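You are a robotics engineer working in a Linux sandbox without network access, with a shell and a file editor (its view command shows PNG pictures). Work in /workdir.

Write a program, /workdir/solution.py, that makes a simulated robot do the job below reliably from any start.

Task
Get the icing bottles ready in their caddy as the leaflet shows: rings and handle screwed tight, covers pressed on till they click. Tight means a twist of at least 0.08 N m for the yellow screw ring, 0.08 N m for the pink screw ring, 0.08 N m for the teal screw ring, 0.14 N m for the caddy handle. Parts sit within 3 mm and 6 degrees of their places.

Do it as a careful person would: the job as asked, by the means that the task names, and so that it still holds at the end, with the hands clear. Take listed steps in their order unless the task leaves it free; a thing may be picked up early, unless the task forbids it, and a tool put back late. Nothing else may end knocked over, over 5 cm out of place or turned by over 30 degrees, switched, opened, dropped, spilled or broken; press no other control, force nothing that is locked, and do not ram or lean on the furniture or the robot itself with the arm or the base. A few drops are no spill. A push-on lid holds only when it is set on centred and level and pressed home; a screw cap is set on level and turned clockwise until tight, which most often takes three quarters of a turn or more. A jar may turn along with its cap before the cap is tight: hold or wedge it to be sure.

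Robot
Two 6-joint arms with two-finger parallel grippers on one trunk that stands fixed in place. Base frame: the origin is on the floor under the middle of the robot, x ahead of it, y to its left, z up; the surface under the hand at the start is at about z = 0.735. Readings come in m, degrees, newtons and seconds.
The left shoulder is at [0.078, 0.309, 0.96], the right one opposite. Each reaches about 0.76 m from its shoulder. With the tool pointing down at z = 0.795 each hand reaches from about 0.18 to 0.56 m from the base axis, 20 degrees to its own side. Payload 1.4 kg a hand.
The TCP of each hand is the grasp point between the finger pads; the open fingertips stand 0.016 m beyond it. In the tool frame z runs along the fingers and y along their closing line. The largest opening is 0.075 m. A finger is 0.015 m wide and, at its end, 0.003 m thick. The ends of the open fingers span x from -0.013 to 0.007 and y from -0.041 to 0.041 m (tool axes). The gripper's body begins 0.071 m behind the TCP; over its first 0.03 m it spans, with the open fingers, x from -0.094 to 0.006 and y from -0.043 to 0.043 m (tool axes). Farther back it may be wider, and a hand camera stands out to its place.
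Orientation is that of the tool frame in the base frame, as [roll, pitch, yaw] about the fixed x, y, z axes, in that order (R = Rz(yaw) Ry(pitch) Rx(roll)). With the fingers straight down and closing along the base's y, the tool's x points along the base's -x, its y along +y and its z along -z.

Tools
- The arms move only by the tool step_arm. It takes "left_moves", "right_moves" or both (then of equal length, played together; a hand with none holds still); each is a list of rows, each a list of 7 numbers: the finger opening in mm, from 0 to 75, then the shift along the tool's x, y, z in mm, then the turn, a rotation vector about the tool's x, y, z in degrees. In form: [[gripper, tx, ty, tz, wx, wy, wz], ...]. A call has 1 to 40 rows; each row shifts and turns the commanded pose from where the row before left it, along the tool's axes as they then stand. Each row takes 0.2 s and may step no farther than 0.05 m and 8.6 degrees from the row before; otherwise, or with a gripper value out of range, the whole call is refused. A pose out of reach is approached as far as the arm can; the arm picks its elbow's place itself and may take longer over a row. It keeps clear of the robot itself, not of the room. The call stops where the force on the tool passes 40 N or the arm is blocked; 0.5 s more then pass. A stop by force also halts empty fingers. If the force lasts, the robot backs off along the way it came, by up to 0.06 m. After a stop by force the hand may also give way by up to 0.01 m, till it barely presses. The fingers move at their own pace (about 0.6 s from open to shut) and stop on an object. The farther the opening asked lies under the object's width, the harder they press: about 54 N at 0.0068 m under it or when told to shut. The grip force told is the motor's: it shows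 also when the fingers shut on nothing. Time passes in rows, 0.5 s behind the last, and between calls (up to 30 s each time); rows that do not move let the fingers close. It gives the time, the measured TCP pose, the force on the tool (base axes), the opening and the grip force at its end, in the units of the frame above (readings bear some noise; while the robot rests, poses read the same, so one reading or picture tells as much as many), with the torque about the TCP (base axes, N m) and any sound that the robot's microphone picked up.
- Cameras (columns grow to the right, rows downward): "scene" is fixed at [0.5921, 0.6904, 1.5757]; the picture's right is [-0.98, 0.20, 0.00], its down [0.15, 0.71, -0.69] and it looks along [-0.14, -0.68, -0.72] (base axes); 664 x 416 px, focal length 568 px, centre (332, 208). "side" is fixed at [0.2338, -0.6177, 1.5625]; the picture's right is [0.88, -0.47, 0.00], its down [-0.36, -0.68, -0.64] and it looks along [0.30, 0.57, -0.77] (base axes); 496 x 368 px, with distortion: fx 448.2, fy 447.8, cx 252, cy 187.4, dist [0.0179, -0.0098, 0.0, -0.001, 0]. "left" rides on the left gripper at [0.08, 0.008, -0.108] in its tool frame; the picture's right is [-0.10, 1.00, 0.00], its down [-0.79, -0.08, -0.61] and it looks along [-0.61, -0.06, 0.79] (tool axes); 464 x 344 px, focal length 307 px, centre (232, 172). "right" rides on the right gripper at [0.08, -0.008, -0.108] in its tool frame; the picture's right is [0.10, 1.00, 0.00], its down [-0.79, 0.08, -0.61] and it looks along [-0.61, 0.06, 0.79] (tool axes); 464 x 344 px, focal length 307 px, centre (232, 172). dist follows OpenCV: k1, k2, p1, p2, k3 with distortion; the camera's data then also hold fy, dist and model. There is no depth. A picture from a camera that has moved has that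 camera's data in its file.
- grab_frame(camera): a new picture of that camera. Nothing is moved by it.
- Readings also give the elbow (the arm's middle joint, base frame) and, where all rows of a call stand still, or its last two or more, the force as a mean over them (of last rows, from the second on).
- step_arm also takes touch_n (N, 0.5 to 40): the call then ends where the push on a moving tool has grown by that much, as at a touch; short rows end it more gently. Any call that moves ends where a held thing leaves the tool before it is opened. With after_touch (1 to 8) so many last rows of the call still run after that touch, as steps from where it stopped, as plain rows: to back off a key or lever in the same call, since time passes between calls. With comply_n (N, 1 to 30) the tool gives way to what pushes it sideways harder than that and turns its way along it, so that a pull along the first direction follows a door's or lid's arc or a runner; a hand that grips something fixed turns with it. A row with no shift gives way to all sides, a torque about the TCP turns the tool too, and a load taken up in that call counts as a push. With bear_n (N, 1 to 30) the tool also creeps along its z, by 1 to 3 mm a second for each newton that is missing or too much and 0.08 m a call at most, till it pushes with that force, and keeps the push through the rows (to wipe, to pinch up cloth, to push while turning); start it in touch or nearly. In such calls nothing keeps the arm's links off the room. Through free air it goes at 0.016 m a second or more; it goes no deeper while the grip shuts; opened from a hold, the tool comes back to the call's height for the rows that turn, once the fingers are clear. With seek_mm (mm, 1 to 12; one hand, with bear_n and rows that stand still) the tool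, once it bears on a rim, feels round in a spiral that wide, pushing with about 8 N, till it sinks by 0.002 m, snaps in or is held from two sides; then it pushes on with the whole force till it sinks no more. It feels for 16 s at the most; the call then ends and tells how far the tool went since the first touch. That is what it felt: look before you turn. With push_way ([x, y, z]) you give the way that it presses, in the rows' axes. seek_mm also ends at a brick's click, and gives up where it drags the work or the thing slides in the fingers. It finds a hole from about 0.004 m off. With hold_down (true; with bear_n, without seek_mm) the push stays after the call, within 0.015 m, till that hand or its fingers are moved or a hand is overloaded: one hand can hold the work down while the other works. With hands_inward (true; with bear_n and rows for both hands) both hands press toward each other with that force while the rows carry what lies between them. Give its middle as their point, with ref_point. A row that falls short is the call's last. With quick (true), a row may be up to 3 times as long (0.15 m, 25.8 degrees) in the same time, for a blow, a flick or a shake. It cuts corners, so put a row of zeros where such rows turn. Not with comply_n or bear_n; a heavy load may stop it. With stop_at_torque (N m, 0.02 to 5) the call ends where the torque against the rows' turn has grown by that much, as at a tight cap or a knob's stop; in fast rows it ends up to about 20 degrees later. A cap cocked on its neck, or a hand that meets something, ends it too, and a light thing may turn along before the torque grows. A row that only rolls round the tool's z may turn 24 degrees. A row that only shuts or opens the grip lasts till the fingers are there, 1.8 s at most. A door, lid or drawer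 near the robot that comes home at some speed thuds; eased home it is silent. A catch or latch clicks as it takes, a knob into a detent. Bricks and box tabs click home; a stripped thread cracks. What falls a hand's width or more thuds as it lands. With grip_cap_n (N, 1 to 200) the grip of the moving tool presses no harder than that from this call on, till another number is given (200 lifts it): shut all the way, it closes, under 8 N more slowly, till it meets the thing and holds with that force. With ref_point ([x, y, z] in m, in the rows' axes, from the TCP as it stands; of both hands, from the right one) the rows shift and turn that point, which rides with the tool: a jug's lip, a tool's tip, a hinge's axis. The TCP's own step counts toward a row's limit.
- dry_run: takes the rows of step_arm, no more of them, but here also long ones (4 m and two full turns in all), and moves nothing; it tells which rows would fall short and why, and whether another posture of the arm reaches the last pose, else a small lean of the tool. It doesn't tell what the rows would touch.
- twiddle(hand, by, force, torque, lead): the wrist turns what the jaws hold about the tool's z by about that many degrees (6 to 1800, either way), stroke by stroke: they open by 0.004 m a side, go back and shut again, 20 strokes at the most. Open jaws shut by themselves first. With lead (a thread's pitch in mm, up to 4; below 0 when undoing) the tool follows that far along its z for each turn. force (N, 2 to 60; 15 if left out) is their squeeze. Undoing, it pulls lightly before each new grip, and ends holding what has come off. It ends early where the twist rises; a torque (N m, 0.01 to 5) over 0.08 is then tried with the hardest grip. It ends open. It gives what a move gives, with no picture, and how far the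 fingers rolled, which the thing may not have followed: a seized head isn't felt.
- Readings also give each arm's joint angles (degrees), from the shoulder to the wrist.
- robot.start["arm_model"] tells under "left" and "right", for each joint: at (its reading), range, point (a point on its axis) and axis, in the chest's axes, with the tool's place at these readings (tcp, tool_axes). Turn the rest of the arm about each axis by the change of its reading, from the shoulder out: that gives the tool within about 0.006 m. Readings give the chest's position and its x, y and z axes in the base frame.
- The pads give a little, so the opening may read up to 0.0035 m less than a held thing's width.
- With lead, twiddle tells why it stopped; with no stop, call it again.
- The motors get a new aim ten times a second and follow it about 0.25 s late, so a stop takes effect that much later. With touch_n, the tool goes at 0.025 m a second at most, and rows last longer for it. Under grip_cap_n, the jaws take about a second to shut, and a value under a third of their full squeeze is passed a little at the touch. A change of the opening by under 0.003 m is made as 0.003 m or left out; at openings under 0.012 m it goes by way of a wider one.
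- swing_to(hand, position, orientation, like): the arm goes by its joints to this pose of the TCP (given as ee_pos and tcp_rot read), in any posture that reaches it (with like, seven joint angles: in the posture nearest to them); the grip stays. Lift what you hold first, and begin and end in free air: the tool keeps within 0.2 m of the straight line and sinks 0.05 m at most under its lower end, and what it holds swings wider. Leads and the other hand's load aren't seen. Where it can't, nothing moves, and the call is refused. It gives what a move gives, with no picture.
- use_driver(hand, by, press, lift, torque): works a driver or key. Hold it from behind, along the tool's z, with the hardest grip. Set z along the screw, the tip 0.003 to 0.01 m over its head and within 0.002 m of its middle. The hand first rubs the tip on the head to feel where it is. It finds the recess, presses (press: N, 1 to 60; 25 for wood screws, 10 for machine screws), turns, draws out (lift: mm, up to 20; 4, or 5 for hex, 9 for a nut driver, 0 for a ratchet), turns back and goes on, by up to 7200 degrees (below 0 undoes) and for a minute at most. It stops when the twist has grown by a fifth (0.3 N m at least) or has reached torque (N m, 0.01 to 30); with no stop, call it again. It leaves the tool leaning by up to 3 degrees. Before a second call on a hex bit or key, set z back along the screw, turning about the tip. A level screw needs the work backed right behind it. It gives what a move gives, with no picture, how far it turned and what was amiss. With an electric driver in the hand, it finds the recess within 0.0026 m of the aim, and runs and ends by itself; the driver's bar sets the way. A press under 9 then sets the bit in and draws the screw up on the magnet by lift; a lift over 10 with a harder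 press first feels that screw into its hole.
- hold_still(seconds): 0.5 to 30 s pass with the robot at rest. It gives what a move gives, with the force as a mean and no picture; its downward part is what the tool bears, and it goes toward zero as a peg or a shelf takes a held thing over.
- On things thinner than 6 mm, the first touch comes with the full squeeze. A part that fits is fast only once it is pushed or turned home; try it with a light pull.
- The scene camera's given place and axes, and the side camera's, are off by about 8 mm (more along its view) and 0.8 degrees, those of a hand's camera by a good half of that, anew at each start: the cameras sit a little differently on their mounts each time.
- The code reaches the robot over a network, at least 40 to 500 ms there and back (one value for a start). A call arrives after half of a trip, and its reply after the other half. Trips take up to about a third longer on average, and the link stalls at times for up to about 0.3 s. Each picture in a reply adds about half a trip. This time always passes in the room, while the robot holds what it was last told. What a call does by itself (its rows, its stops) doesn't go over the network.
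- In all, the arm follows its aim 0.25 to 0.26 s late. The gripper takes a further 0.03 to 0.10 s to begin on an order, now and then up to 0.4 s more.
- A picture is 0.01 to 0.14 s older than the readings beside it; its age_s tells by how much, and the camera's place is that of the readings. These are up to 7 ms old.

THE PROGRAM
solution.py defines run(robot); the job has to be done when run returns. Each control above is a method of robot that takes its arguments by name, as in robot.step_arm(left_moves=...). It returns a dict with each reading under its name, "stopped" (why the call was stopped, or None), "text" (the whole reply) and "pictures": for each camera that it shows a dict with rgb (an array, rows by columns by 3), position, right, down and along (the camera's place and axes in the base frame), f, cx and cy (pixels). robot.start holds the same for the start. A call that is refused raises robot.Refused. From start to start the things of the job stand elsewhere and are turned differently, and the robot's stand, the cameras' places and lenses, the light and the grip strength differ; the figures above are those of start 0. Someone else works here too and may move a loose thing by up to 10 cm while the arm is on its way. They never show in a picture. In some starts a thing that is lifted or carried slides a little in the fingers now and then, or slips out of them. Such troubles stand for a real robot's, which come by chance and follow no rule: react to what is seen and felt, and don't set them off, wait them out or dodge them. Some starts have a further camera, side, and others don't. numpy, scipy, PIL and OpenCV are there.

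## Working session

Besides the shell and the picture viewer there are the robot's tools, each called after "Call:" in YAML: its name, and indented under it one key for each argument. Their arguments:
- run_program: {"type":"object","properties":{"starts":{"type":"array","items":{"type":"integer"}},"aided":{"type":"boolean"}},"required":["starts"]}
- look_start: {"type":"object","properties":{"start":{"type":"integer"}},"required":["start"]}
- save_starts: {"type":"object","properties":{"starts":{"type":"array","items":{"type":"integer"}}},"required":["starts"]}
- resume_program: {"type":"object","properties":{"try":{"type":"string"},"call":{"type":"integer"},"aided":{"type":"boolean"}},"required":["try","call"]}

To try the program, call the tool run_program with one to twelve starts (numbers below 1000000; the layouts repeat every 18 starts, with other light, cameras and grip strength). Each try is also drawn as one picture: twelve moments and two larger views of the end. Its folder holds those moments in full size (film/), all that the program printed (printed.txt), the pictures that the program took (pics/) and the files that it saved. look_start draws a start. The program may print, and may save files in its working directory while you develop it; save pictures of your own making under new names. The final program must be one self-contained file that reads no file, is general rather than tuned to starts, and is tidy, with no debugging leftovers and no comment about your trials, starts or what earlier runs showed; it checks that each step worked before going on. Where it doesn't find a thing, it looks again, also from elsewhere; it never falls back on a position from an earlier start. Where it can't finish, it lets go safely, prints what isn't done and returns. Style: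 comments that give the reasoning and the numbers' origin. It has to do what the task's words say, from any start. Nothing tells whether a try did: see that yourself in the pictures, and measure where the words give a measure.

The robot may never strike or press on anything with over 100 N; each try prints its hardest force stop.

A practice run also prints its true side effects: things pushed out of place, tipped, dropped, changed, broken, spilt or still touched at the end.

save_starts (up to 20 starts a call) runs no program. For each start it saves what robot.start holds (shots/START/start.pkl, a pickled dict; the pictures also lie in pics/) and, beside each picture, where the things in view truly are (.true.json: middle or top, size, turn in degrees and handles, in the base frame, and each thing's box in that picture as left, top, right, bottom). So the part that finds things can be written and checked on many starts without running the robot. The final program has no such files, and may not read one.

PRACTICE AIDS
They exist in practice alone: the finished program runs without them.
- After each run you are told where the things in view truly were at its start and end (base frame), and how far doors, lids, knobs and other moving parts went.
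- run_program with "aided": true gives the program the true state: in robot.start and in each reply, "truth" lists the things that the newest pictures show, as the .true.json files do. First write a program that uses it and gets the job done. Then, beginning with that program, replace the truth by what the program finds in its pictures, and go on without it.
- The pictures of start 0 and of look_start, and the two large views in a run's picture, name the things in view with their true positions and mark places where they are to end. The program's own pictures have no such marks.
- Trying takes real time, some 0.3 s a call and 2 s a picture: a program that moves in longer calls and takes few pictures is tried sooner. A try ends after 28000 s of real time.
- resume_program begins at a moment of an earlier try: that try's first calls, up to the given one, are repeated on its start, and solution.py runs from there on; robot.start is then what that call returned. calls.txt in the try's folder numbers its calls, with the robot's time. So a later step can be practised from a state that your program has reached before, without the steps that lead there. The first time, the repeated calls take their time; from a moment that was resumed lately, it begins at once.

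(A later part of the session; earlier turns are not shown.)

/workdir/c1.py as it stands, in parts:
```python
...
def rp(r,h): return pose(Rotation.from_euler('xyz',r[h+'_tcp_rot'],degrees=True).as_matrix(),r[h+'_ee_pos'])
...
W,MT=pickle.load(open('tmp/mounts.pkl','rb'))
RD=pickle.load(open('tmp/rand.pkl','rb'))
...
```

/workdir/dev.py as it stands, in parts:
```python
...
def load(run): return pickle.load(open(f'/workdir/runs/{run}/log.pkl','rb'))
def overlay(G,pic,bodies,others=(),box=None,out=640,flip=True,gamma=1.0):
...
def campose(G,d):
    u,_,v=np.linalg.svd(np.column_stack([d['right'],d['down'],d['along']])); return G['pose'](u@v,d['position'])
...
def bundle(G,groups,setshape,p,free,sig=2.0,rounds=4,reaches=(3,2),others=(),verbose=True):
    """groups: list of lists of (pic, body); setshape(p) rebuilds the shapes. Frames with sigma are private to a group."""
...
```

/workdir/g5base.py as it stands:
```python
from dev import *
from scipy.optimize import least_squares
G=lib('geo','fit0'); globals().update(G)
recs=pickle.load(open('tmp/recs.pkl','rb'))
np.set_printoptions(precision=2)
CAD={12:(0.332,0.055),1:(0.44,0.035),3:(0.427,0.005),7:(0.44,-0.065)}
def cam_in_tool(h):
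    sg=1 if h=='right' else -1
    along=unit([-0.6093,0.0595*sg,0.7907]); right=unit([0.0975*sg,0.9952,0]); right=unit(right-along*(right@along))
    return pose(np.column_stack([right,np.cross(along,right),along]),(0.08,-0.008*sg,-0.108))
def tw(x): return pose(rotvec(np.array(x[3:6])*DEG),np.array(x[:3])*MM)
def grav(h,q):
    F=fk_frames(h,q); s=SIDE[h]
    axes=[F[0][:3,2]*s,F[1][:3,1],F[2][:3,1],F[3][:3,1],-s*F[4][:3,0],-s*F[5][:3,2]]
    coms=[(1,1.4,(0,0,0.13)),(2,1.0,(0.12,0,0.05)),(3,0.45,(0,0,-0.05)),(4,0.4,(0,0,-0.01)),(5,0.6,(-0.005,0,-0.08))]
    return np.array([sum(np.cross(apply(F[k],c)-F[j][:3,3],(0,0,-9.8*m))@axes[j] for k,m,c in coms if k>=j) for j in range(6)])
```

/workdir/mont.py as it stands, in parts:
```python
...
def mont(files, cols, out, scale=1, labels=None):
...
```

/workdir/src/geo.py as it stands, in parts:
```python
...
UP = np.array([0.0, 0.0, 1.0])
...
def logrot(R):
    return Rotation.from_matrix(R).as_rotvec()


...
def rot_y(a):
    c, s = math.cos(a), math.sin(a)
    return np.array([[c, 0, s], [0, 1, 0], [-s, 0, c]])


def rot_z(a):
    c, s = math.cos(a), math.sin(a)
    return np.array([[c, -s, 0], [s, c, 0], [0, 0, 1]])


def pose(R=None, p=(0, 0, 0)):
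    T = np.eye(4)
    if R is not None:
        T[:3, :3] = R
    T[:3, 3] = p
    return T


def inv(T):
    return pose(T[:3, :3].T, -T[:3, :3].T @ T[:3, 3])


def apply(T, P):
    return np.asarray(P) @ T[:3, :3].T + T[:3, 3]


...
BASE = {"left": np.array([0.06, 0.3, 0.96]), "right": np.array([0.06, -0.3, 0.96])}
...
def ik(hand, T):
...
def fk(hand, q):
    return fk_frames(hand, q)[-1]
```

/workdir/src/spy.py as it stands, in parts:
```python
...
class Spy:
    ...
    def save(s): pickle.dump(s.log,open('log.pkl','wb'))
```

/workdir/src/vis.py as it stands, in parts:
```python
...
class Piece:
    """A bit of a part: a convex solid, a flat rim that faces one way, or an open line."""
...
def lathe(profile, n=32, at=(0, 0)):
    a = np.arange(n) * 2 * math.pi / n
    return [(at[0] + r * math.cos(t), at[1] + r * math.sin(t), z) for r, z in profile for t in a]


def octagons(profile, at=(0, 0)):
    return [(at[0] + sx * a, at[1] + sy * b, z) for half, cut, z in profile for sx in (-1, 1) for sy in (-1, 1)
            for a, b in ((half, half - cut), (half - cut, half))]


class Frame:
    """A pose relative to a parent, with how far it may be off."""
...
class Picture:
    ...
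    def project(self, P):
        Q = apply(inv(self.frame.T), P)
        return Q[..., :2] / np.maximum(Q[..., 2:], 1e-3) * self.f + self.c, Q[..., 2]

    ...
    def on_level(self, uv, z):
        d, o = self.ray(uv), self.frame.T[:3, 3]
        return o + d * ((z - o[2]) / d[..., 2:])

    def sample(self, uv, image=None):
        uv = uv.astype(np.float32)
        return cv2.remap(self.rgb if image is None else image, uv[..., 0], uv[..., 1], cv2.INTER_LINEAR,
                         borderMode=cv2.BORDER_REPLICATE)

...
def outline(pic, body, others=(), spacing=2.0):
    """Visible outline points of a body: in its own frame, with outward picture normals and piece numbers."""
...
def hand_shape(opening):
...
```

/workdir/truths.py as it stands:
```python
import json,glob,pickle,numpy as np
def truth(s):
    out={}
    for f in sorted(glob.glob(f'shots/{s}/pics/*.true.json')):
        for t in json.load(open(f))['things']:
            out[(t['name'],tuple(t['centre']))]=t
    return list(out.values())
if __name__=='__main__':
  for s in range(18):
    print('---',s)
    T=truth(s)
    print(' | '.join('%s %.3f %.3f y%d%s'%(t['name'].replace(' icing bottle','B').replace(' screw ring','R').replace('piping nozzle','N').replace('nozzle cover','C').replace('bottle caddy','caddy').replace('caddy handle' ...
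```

View /workdir/tmp/a.png

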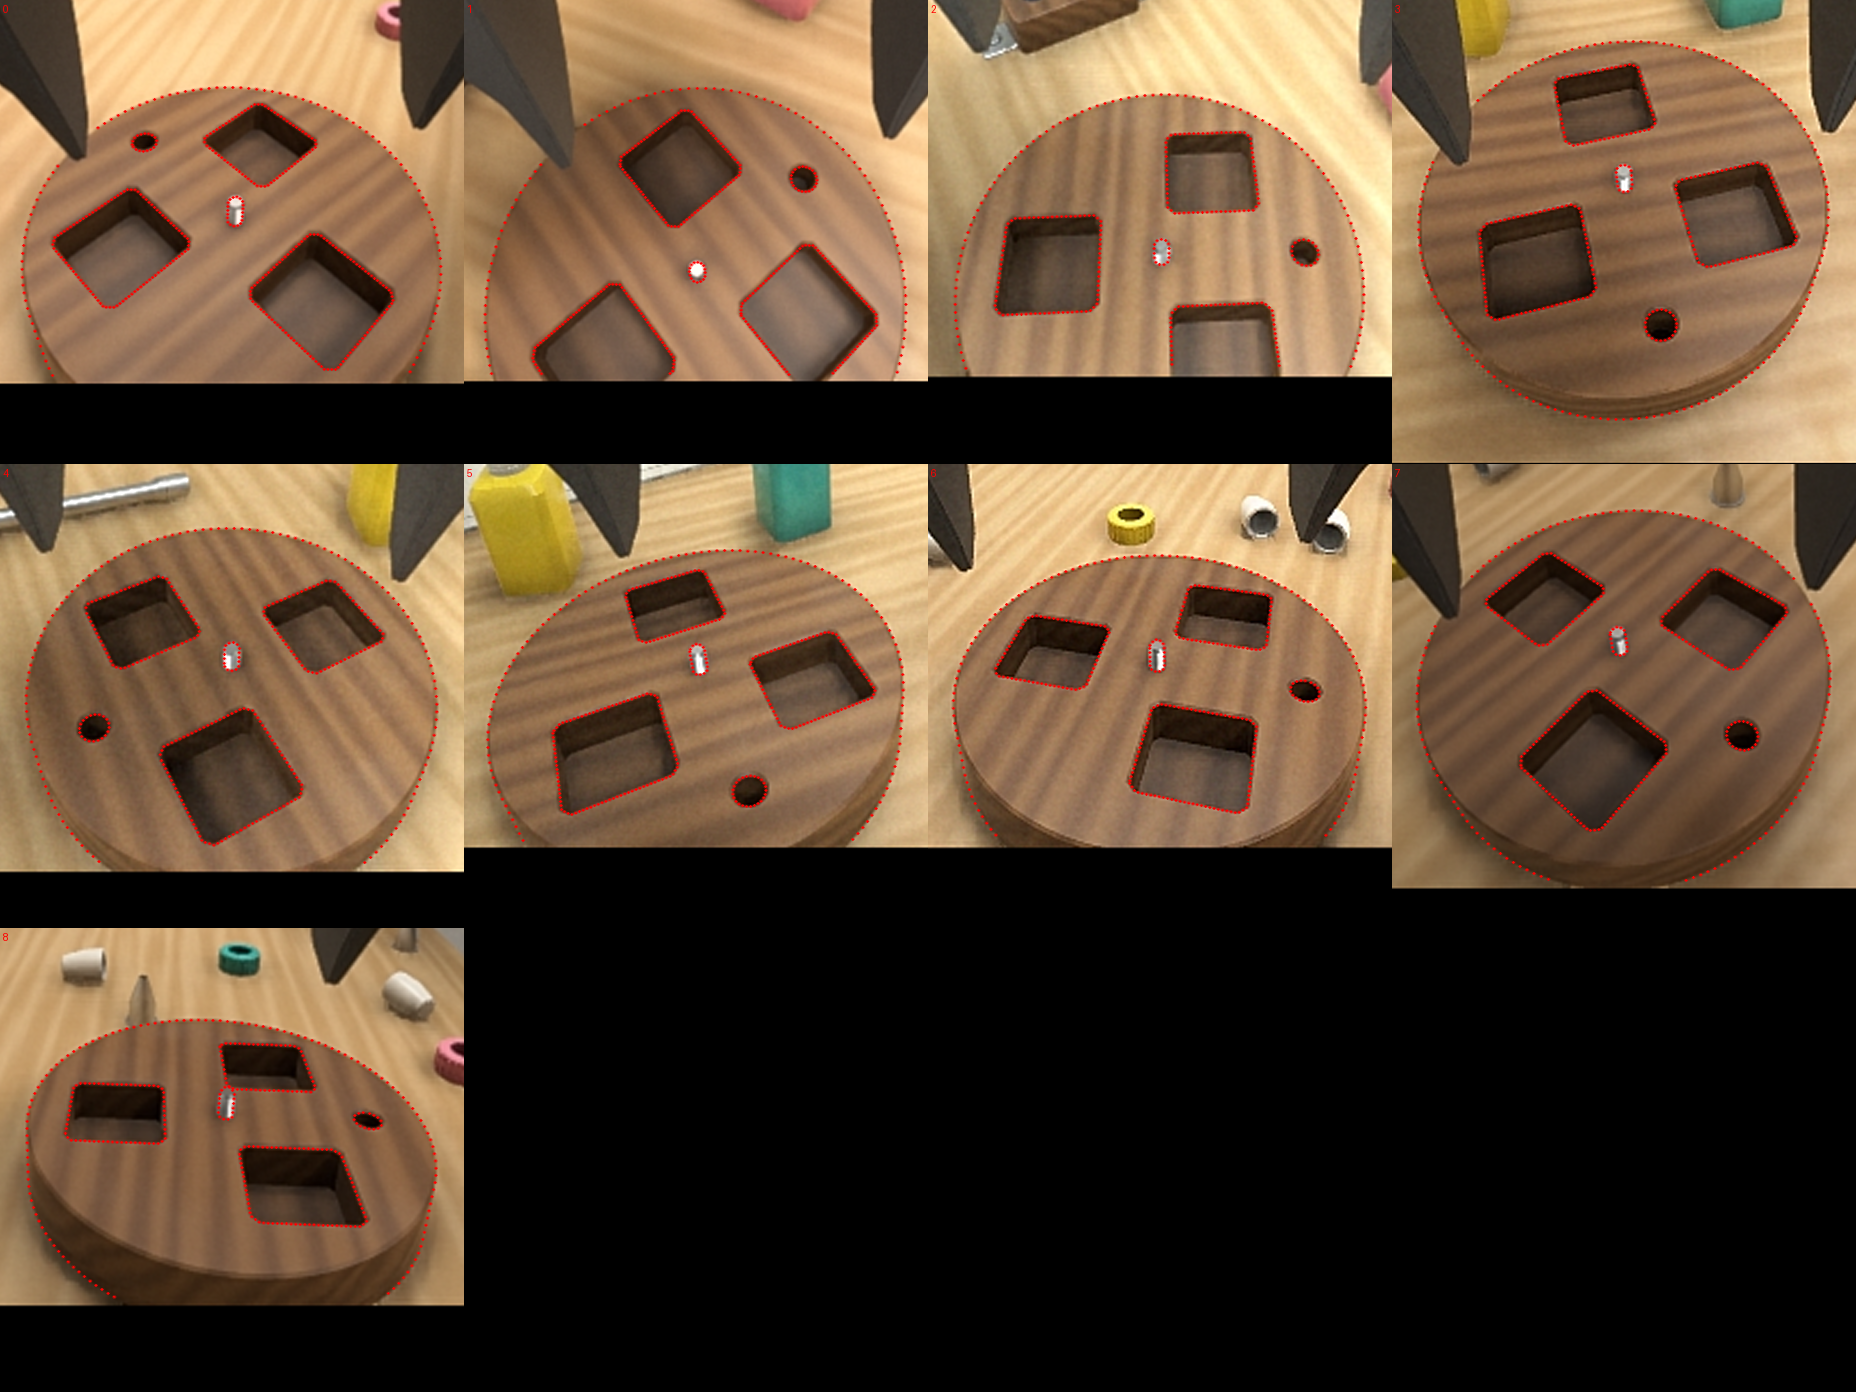

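```bash
cd /workdir && cat > c2.py <<'E'
from c1 import *
from scipy.optimize import least_squares
np.set_printoptions(precision=2)
recs=pickle.load(open('tmp/recs2.pkl','rb'))
from g5base import grav,tw,CAD
out={}
for s in RD:
  R=[r for r in recs if r['s']==s and r['sc']>0.45]
  for r in R:
      h=r['h']; r['qq']=ik(h,r['P']); r['g']=grav(h,r['qq']); r['dir']=np.clip((ik(h,r['cmd'])-r['qq'])/(0.3*DEG),-1,1)
  c=np.r_[CAD[s],0.76]
  def res(x,mode,prior=True):
    out=[]
    for r in R:
        h=r['h']; y=x[3:33] if h=='left' else x[33:63]
        q=r['qq']+y[:6]*DEG
        if 'b' in mode: q=q-y[6:12]*DEG*r['dir']
        if 'g' in mode: q=q+y[12:18]*DEG*r['g']
        T=fk(h,q)
        if 'm' in mode: T=T@tw(y[18:24])
        if 'B' in mode: T=pose(p=BASE[h])@tw(y[24:30])@pose(p=-BASE[h])@T
        T=pose(p=c)@tw([x[0],x[1],0,0,0,x[2]])@pose(p=-c)@T
        E=T@inv(r['true'])
        out.append(np.r_[(apply(E,c)-c)/MM,logrot(E[:3,:3])/DEG*4])
    out=np.array(out)
    sg=np.r_[[1.5,1.5,1.5,3,3,3],[.3]*6,[.5]*6,[2,2,2,1,1,1],[3,3,3,1,1,1]]
    return np.r_[out.ravel()/0.5,x[:3]/[5,5,2],x[3:]/np.tile(sg,2)] if prior else out
  print('==',s,[sum(r['h']==h for r in R) for h in('left','right')])
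  for mode in ('','b','bg','bm','bB','bgmB'):
    x=least_squares(res,np.zeros(63),args=(mode,),loss='soft_l1').x; o=res(x,mode,False)
    print('%5s'%mode,'rms',np.sqrt((o**2).mean(0))/[1,1,1,4,4,4],'world',x[:3],'off',x[3:9],x[33:39])
    if mode=='b': print('      b',x[9:15],x[39:45]); out[s]=x
    if mode=='bg': print('      g',x[15:21],x[45:51])
    if mode=='bm': print('      m',x[21:27],x[51:57])
    if mode=='bB': print('      B',x[27:33],x[57:63])
pickle.dump(out,open('tmp/cal.pkl','wb'))
E
time python3 c2.py
```

```text
== 12 [30, 36]
      rms [1.39 1.24 0.71 0.24 0.22 0.24] world [-7.74  8.19  0.94] off [-0.05  0.14  0.2  -2.32 -1.85  2.44] [-1.22  0.09  0.38  0.29  0.91 -3.09]
    b rms [1.13 0.79 0.65 0.19 0.18 0.17] world [-8.26  8.45  0.99] off [-0.02  0.25  0.05 -2.29 -1.88  2.43] [-1.27  0.11  0.34  0.28  0.89 -3.18]
      b [ 0.2   0.05 -0.    0.06  0.15  0.06] [ 0.16  0.05 -0.    0.06  0.12  0.13]
   bg rms [0.89 0.72 0.53 0.18 0.17 0.16] world [-4.81  9.    1.07] off [ 0.33 -0.91  0.63 -2.5  -1.87  2.7 ] [-0.96 -1.42  0.38 -0.1   0.97 -2.79]
      g [-0.    0.09  0.01  0.8   0.16 -0.  ] [-0.    0.11  0.17  0.47 -0.05  0.02]
   bm rms [0.75 0.76 0.55 0.17 0.16 0.17] world [-8.09  6.94  1.21] off [-0.27  0.51  0.1  -2.29 -1.81  1.91] [-1.17 -0.01  0.89 -0.21  0.8  -2.75]
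      m [-0.53 -0.87 -1.66  0.03 -0.29 -0.03] [-1.7  -0.63 -1.35  0.12  0.12 -0.11]
   bB rms [1.04 0.72 0.33 0.18 0.18 0.16] world [-4.68  6.11  0.67] off [ 0.07  0.42  1.18 -3.44 -2.29  2.95] [-0.44  0.51  1.12 -0.57  0.71 -2.83]
      B [-2.03  3.5   4.62  0.3  -0.47 -0.03] [ 0.47 -0.91  3.41  0.08 -0.45 -0.19]
 bgmB rms [0.54 0.57 0.35 0.16 0.15 0.16] world [-2.95  6.28  1.04] off [ 0.18  0.2  -0.13 -2.28 -2.38  2.61] [-0.36 -1.22  0.04  0.07  0.69 -2.22]
== 1 [24, 36]
      rms [1.77 1.52 1.17 0.27 0.24 0.3 ] world [ 4.63 -3.33 -0.65] off [-0.63 -0.05  0.73  1.5   0.81  1.28] [0.31 0.24 0.43 0.39 0.12 0.62]
    b rms [1.26 0.94 0.9  0.19 0.2  0.15] world [ 3.88 -4.51 -0.8 ] off [-0.78 -0.02  0.7   1.55  0.79  1.17] [ 0.33  0.57 -0.12  0.65  0.15  0.52]
      b [0.1  0.07 0.01 0.1  0.11 0.21] [0.18 0.1  0.01 0.14 0.21 0.29]
   bg rms [1.26 0.85 0.69 0.15 0.17 0.15] world [ 3.05 -3.88 -0.74] off [-0.76 -0.05  0.16  1.58  0.86  1.13] [ 0.22  0.06 -1.33  0.51  0.19  0.48]
      g [ 0.    0.03  0.03  0.5  -1.14 -0.01] [-0.    0.06  0.23  0.48 -1.64 -0.01]
   bm rms [1.04 0.68 0.74 0.14 0.16 0.15] world [ 3.41 -5.08 -0.85] off [-0.92  0.3   0.62  1.6   0.67  1.01] [0.4  0.93 0.23 0.13 0.15 0.44]
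      m [-0.46 -0.3  -1.6  -0.24 -0.24 -0.05] [-1.52 -0.23 -3.72  0.04 -0.29  0.09]
   bB rms [1.18 0.79 0.54 0.13 0.17 0.14] world [ 3.88 -2.24 -0.38] off [-0.28  1.03  0.94  1.13  0.6   1.15] [ 0.11  1.59  0.64 -0.06 -0.47  0.93]
      B [ 1.45  0.81  1.9  -0.21 -0.88  0.12] [-0.2  -1.74  2.35  0.11 -1.35  0.05]
 bgmB rms [1.03 0.58 0.47 0.13 0.13 0.14] world [ 4.19 -2.75 -0.48] off [-0.35  0.51  0.34  1.67  0.5   1.06] [ 0.14  0.18 -1.86  0.44 -0.45  0.73]
== 3 [36, 5]
      rms [1.03 1.06 0.79 0.19 0.14 0.17] world [ 4.9  10.78  1.04] off [ 1.55  0.25 -0.1   0.08  0.87  3.61] [-0.93  0.69  0.1   3.1   1.86 -0.98]
    b rms [0.75 0.84 0.62 0.17 0.09 0.14] world [2.68 8.55 0.76] off [ 1.19  0.4  -0.32  0.17  0.86  3.5 ] [-0.67  1.55 -1.22  3.59  1.84 -1.24]
      b [0.14 0.06 0.02 0.08 0.1  0.07] [0.32 0.1  0.01 0.02 0.13 0.02]
   bg rms [0.55 0.87 0.48 0.14 0.09 0.14] world [3.06 7.49 0.64] off [ 1.13 -0.48 -1.06  0.03  0.9   3.56] [-0.53  0.88 -0.06  3.7   1.85 -1.23]
      g [ 0.    0.07  0.2   0.33 -0.43  0.03] [ 0.    0.08 -0.27 -0.11  0.01  0.01]
   bm rms [0.48 0.51 0.37 0.1  0.1  0.13] world [2.25 8.87 0.46] off [ 1.13  0.58  0.07 -0.26  0.73  3.58] [-0.94  1.04 -0.36  3.16  1.63 -1.77]
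      m [-1.49 -0.7  -2.71 -0.26 -0.13 -0.13] [-1.83 -1.44 -0.07 -0.03  0.24  0.05]
   bB rms [0.61 0.78 0.28 0.11 0.09 0.14] world [2.67 7.06 0.44] off [ 0.63  1.    0.45 -0.63  0.53  3.6 ] [-0.47  1.35 -0.49  3.25  1.38 -1.5 ]
      B [-0.99  0.09  3.46 -0.01 -0.69 -0.27] [ 2.25  1.55  0.8  -0.32 -0.37 -0.2 ]
 bgmB rms [0.38 0.42 0.27 0.09 0.08 0.13] world [2.47 5.52 0.12] off [ 0.56  0.6  -0.53  0.04  0.47  3.62] [-0.39  0.6   0.26  2.97  1.62 -1.67]
== 7 [36, 12]
      rms [1.73 1.39 1.04 0.21 0.22 0.3 ] world [ 5.83 12.44  1.89] off [ 1.22  0.34  0.17 -0.65 -0.17 -0.41] [-1.75 -0.8   2.22  1.41  0.16  1.12]
    b rms [1.11 0.78 0.87 0.16 0.13 0.15] world [ 3.07 10.12  1.58] off [ 0.83  0.51 -0.11 -0.51 -0.21 -0.44] [-1.67  0.03  0.92  1.85  0.17  0.88]
      b [ 0.15  0.06 -0.01  0.08  0.21  0.28] [0.2  0.12 0.06 0.16 0.16 0.15]
   bg rms [1.   0.72 0.86 0.16 0.13 0.15] world [ 2.78 10.41  1.58] off [ 0.83  0.27 -1.95 -0.54 -0.21 -0.45] [-1.73  0.03 -0.8   1.83  0.17  0.83]
      g [0.   0.04 0.31 0.42 0.06 0.01] [-0.    0.    0.34  0.22 -0.13 -0.  ]
   bm rms [0.82 0.72 0.81 0.13 0.13 0.15] world [ 4.51 10.14  1.59] off [ 0.89  0.8   0.18 -0.92 -0.3  -0.29] [-1.73  0.1   1.19  1.49 -0.2   0.61]
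      m [ 0.4  -0.43 -3.58 -0.17 -0.15  0.11] [ 0.53 -0.88 -1.64  0.23 -0.32  0.23]
   bB rms [0.92 0.81 0.53 0.13 0.12 0.14] world [2.71 6.14 0.81] off [ 0.29  0.54  0.67 -1.19 -0.86  0.1 ] [-0.89  0.87  1.04  1.61 -0.37  0.57]
      B [-1.17  1.79  2.53  0.54 -0.66 -0.13] [ 2.62 -0.16  0.79 -0.02 -0.93 -0.36]
 bgmB rms [0.72 0.63 0.49 0.1  0.09 0.14] world [3.31 5.85 0.95] off [ 0.26  1.17 -0.45 -0.89 -0.94 -0.04] [-0.8   0.85 -0.17  1.26 -0.39  0.54]
real	2m27.914s
user	3m11.059s
sys	0m0.123s
```

```bash
cd /workdir && python3 -c "
from truths import *
for t in truth(1): print(t)
" | cut -c1-330; cat > s1.py <<'E'
from c1 import *
CAL=pickle.load(open('tmp/cal.pkl','rb'))
def pictures(prefixes):
    for s in (12,1,3):
        st=pickle.load(open(f'shots/{s}/start.pkl','rb'))
        for l in load('004_start%d'%s):
            if not any(l[0].startswith(p) for p in prefixes): continue
            (h,d),=l[1]['pictures'].items()
            M0=inv(rp(st,h))@campose(G,st['pictures'][h]); x=CAL[s]; y=x[3:33] if h=='left' else x[33:63]
            q=ik(h,campose(G,d)@inv(M0))
            tool=Frame(fk(h,q+y[:6]*DEG),mm=1.5,deg=0.3); pic=Picture(d,Frame(MT[s,h],tool)); pic.hiders=[Frame(np.eye(4),tool,hand_shape(0.075))]
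            yield s,l[0],pic,l[1]['truth']
def rest_pose(t,height):
    R=rot_z(t['yaw']*DEG)@rot_y(t['tilt']*DEG)
    return R,np.array(t['centre'])
def coarse2(pic,body,R=16):
    P,N,K=outline(pic,body,spacing=3)
    if len(P)<5: return
    uv,z=pic.project(apply(body.T,P))
    L=np.log(pic.rgb+25); gx=cv2.GaussianBlur(cv2.Sobel(L,cv2.CV_32F,1,0)/8,(0,0),1.0); gy=cv2.GaussianBlur(cv2.Sobel(L,cv2.CV_32F,0,1)/8,(0,0),1.0)
    sh=np.mgrid[-R:R+1,-R:R+1].reshape(2,-1).T.astype(float); q=uv[None]+sh[:,None]
    g=np.linalg.norm(pic.sample(q,gx)*N[None,:,:1]+pic.sample(q,gy)*N[None,:,1:],axis=2)
    s=sh[np.minimum(g,0.05).sum(1).argmax()]
    c=apply(body.T,P.mean(0)); u=pic.project(c)[0]
    return pic.on_level(u+s,c[2])-c
E
cat > s2.py <<'E'
from s1 import *
import sys
which=sys.argv[1]
def nozzle(p): 
    r0,z0,r1,r2,z2,r3=p; return [Piece(lathe([(r0,0),(r0,z0)]),'any'),Piece(lathe([(r1,z0-0.5),(r2,z2),(r3,34)]),'any')]
def ring(p):
    r0,h,rh,c=p; return [Piece(lathe([(r0,0),(r0,h-c),(r0-c,h)]),'any'),Piece(lathe([(rh,h)]),'any',UP)]
def cover(p):
    r0,r1,z1,r2,z2,r3,h,ri=p; return [Piece(lathe([(r0,0),(r1,z1),(r2,z2),(r3,h)]),'any'),Piece(lathe([(ri,0)]),'dark',-UP)]
def bottle(p):
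    a,c,z1,a2,c2,z2,rn,z3,r4,r5,z5,b=p
    return [Piece(octagons([(a-b,c,0),(a,c,b),(a,c,z1),(a2,c2,z2)]),'any'),Piece(lathe([(rn,z2-1),(rn,z3)]),'any'),Piece(lathe([(r4,z3-1),(r5,z5)]),'any')]
def handle(p):
    rs,zs,rt,k0,zk0,k1,zk1,zk2,k3,L,zs2=p
    return [Piece(lathe([(rs,0),(rs,zs),(rt,zs2)]),'any'),Piece(lathe([(rt,5),(rt,150)]),'any'),Piece(lathe([(k0,zk0),(k1,zk1),(k1,zk2),(k3,L)]),'any')]
def brush(p):
    r0,z1,r1,z2,r2,z3,r3,r4=p
    return [Piece(lathe([(r0,36),(r0,z1)]),'any'),Piece(lathe([(r1,z1-1),(r1,z2)]),'any'),Piece(lathe([(r4,z2-1),(r2,z3),(r3,112)]),'any')]
spec={'noz':(nozzle,[10.7,1.2,9,8.5,12,2.6],['noz'],'piping nozzle',[0,1,2,3,4,5]),
 'ring':(ring,[16.3,16,9.5,0.5],['ring'],'pink screw ring',[0,1,2,3]),
 'cov':(cover,[12.3,12.3,12,8.5,29.5,7,31,10],['cov'],'nozzle cover',[0,1,2,3,4,5,7]),
 'bot':(bottle,[22,3.5,74,15,2.5,82,11,94,7,6,102,1],['yb'],'yellow icing bottle',[1,2,3,4,5,6,7,8,9,10,11]),
 'han':(handle,[7.2,16,6,10,136,15,142,156,10,163,19],['handle_'],'caddy handle',[0,1,2,3,4,5,6,7,8,10]),
 'bru':(brush,[5.5,72,5.2,90,5,98,1,4.5],['brush','handle_'],'nozzle brush',[0,1,2,3,4,5,6,7])}
mk,p,pre,name,free=spec[which]; groups=[];bodies=[]
for s,tag,pic,tr in pictures(pre):
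    ts=[t for t in tr if t['name']==name]
    if not ts: continue
    t=min(ts,key=lambda t:np.linalg.norm(pic.project(np.array(t['centre']))[0]-(232,100)))
    c=np.array(t['centre']); 
    if which in('cov','han'):
        R=rot_z(t['yaw']*DEG)@rot_y(t['tilt']*DEG); best=None
        for yaw in range(0,360,90):
            R=rot_z((t['yaw']+yaw)*DEG)@rot_y(t['tilt']*DEG)
            base=Frame(pose(p=c),mm=(6,6,0.5),deg=(0,0,2)); b=Frame(pose(R,-R[:,2]*(0.0155 if which=='cov' else 0.0815)),base,mk(p))
            d=coarse2(pic,b)
            if d is None: continue
            base.local[:3,3]+=d; base.prior=base.local.copy(); r=fit([(pic,b)],reaches=(5,3,2)); sc=r[0][4].mean() if r[0] else 0
            if best is None or sc>best[0]: best=(sc,b,yaw)
        if best is None: continue
        sc,b,yaw=best; print(s,tag,yaw,round(sc,2))
    else:
        b=Frame(pose(rot_z(t['yaw']*DEG),np.r_[c[:2],t['foot_top_z'][0]]),None,mk(p),mm=(6,6,0.3),deg=(0,0,2 if which=='bot' else 0))
        d=coarse2(pic,b)
        if d is None: continue
        b.local[:3,3]+=d; b.prior=b.local.copy(); r=fit([(pic,b)],reaches=(5,3,2)); sc=r[0][4].mean() if r[0] else 0
    if sc>0.25: groups.append([(pic,b)]); bodies.append(b)
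def setshape(p):
    S=mk(p)
    for b in bodies: b.shape=S
p=bundle(G,groups,setshape,p,free,rounds=6,reaches=(3,2))
mont([overlay(G,g[0][0],[g[0][1]],out=310,box='auto') for g in groups[:12]],6,'tmp/s_%s.png'%which)
E
for w in noz ring cov bot han bru; do echo $w; python3 s2.py $w | tail -4; done; python3 -c "
from PIL import Image
ims=[Image.open('tmp/s_%s.png'%w) for w in 'noz ring cov'.split()]
M=Image.new('RGB',(1860,sum(i.height for i in ims))); y=0
for i in ims: M.paste(i,(0,y)); y+=i.height
M.save('tmp/a.png')
ims=[Image.open('tmp/s_%s.png'%w) for w in 'bot han bru'.split()]
M=Image.new('RGB',(1860,sum(i.height for i in ims))); y=0
for i in ims: M.paste(i,(0,y)); y+=i.height
M.save('tmp/b.png')"
```

```text
{'name': 'bottle caddy', 'centre': [0.44, 0.035, 0.756], 'size': [0.188, 0.191, 0.042], 'yaw': -90.0, 'tilt': 0, 'foot_top_z': [0.735, 0.777], 'box': [179, 164, 263, 248]}
{'name': 'yellow icing bottle', 'centre': [0.593, 0.101, 0.786], 'size': [0.044, 0.044, 0.102], 'yaw': -18.0, 'tilt': 0, 'foot_top_z': [0.735, 0.837], 'box': [137, 157, 167, 191]}
{'name': 'piping nozzle', 'centre': [0.471, -0.196, 0.752], 'size': [0.022, 0.021, 0.034], 'yaw': -153.0, 'tilt': 0, 'foot_top_z': [0.735, 0.769], 'box': [279, 127, 288, 139]}
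{'name': 'pink icing bottle', 'centre': [0.424, -0.13, 0.786], 'size': [0.044, 0.044, 0.102], 'yaw': -127.0, 'tilt': 0, 'foot_top_z': [0.735, 0.837], 'box': [268, 142, 291, 174]}
{'name': 'piping nozzle', 'centre': [0.239, -0.212, 0.752], 'size': [0.022, 0.021, 0.034], 'yaw': -127.0, 'tilt': 0, 'foot_top_z': [0.735, 0.769], 'box': [356, 189, 366, 200]}
{'name': 'teal icing bottle', 'centre': [0.574, -0.069, 0.786], 'size': [0.044, 0.044, 0.102], 'yaw': -88.0, 'tilt': 0, 'foot_top_z': [0.735, 0.837], 'box': [201, 115, 228, 151]}
{'name': 'piping nozzle', 'centre': [0.304, -0.107, 0.752], 'size': [0.022, 0.021, 0.034], 'yaw': -91.0, 'tilt': 0, 'foot_top_z': [0.735, 0.769], 'box': [304, 200, 314, 211]}
{'name': 'nozzle brush', 'centre': [0.341, 0.295, 0.796], 'size': [0.012, 0.012, 0.112], 'yaw': -90.0, 'tilt': 0, 'foot_top_z': [0.74, 0.852], 'box': [148, 315, 162, 325]}
{'name': 'yellow screw ring', 'centre': [0.296, 0.056, 0.743], 'size': [0.033, 0.033, 0.016], 'yaw': 115.0, 'tilt': 0, 'foot_top_z': [0.735, 0.751], 'box': [252, 249, 267, 265]}
{'name': 'nozzle cover', 'centre': [0.471, -0.245, 0.746], 'size': [0.025, 0.024, 0.031], 'yaw': -129.0, 'tilt': 97, 'foot_top_z': [0.733, 0.76], 'box': [292, 112, 302, 127]}
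{'name': 'pink screw ring', 'centre': [0.35, -0.202, 0.743], 'size': [0.033, 0.033, 0.016], 'yaw': -102.0, 'tilt': 0, 'foot_top_z': [0.735, 0.751], 'box': [315, 157, 330, 173]}
{'name': 'nozzle cover', 'centre': [0.263, -0.062, 0.746], 'size': [0.025, 0.024, 0.031], 'yaw': 38.0, 'tilt': 97, 'foot_top_z': [0.733, 0.76], 'box': [302, 223, 315, 239]}
{'name': 'teal screw ring', 'centre': [0.395, -0.275, 0.743], 'size': [0.033, 0.033, 0.016], 'yaw': -119.0, 'tilt': 0, 'foot_top_z': [0.735, 0.751], 'box': [322, 126, 336, 141]}
{'name': 'nozzle cover', 'centre': [0.54, -0.231, 0.746], 'size': [0.025, 0.024, 0.031], 'yaw': 147.0, 'tilt': 97, 'foot_top_z': [0.733, 0.76], 'box': [267, 100, 280, 111]}
{'name': 'caddy handle', 'centre': [0.412, 0.2, 0.747], 'size': [0.03, 0.03, 0.163], 'yaw': -8.0, 'tilt': 87, 'foot_top_z': [0.728, 0.766], 'box': [151, 234, 199, 300]}
{'name': 'white guide ring', 'centre': [0.335, -0.42, 0.743], 'size': [0.05, 0.05, 0.016], 'yaw': -90.0, 'tilt': 0, 'foot_top_z': [0.735, 0.751], 'box': [376, 103, 398, 122]}
noz
rms 0.125 [10.85  0.77  9.12  8.89 13.75  2.28]
rms 0.125 [10.85  0.71  9.12  8.88 13.8   2.24]
rms 0.123 [10.86  0.7   9.12  8.88 13.85  2.23]
sd [0.17 0.45 0.18 0.23 0.97 0.26]
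ring
rms 0.131 [15.89 16.08  9.45  0.98]
rms 0.131 [15.85 16.14  9.44  0.92]
rms 0.131 [15.81 16.19  9.44  0.88]
sd [0.12 0.28 0.07 0.27]
cov
rms 0.120 [12.08 12.2  13.56  8.61 29.34  6.59 31.    9.99]
rms 0.120 [12.08 12.2  13.57  8.6  29.36  6.54 31.    9.98]
rms 0.119 [12.08 12.2  13.61  8.59 29.4   6.52 31.    9.98]
sd [0.12 0.11 0.65 0.17 0.37 0.44 0.2 ]
bot
rms 0.154 [22.    5.44 71.82 14.17  0.36 80.28 11.52 91.87  7.3   6.46 99.97  0.68]
rms 0.152 [22.    5.51 71.66 14.16 -0.26 80.17 11.62 91.78  7.33  6.51 99.97  0.88]
rms 0.150 [ 22.     5.59  71.53  14.61   0.24  80.14  11.68  91.75   7.35   6.52 100.01   1.14]
sd [0.2  0.48 0.76 1.08 0.45 0.1  0.45 0.25 0.21 0.47 0.77]
han
rms 0.119 [  7.79  15.63   5.87  10.49 136.34  14.58 141.27 155.94   8.72 163.    18.51]
rms 0.118 [  7.88  15.62   5.87  10.42 136.47  14.57 141.32 156.04   8.74 163.    18.49]
rms 0.118 [  7.94  15.77   5.87  10.33 136.6   14.57 141.37 156.06   8.81 163.    18.51]
sd [0.16 0.94 0.04 0.66 0.58 0.16 0.78 0.75 0.78 0.6 ]
bru
rms 0.160 [ 5.55 71.68  5.33 90.71  5.26 98.81  1.53  4.43]
rms 0.158 [ 5.54 71.65  5.34 90.81  5.27 98.99  1.57  4.39]
rms 0.157 [ 5.55 71.65  5.35 90.86  5.28 99.09  1.59  4.37]
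sd [0.07 0.41 0.08 0.63 0.13 0.63 0.2  0.2 ]
```

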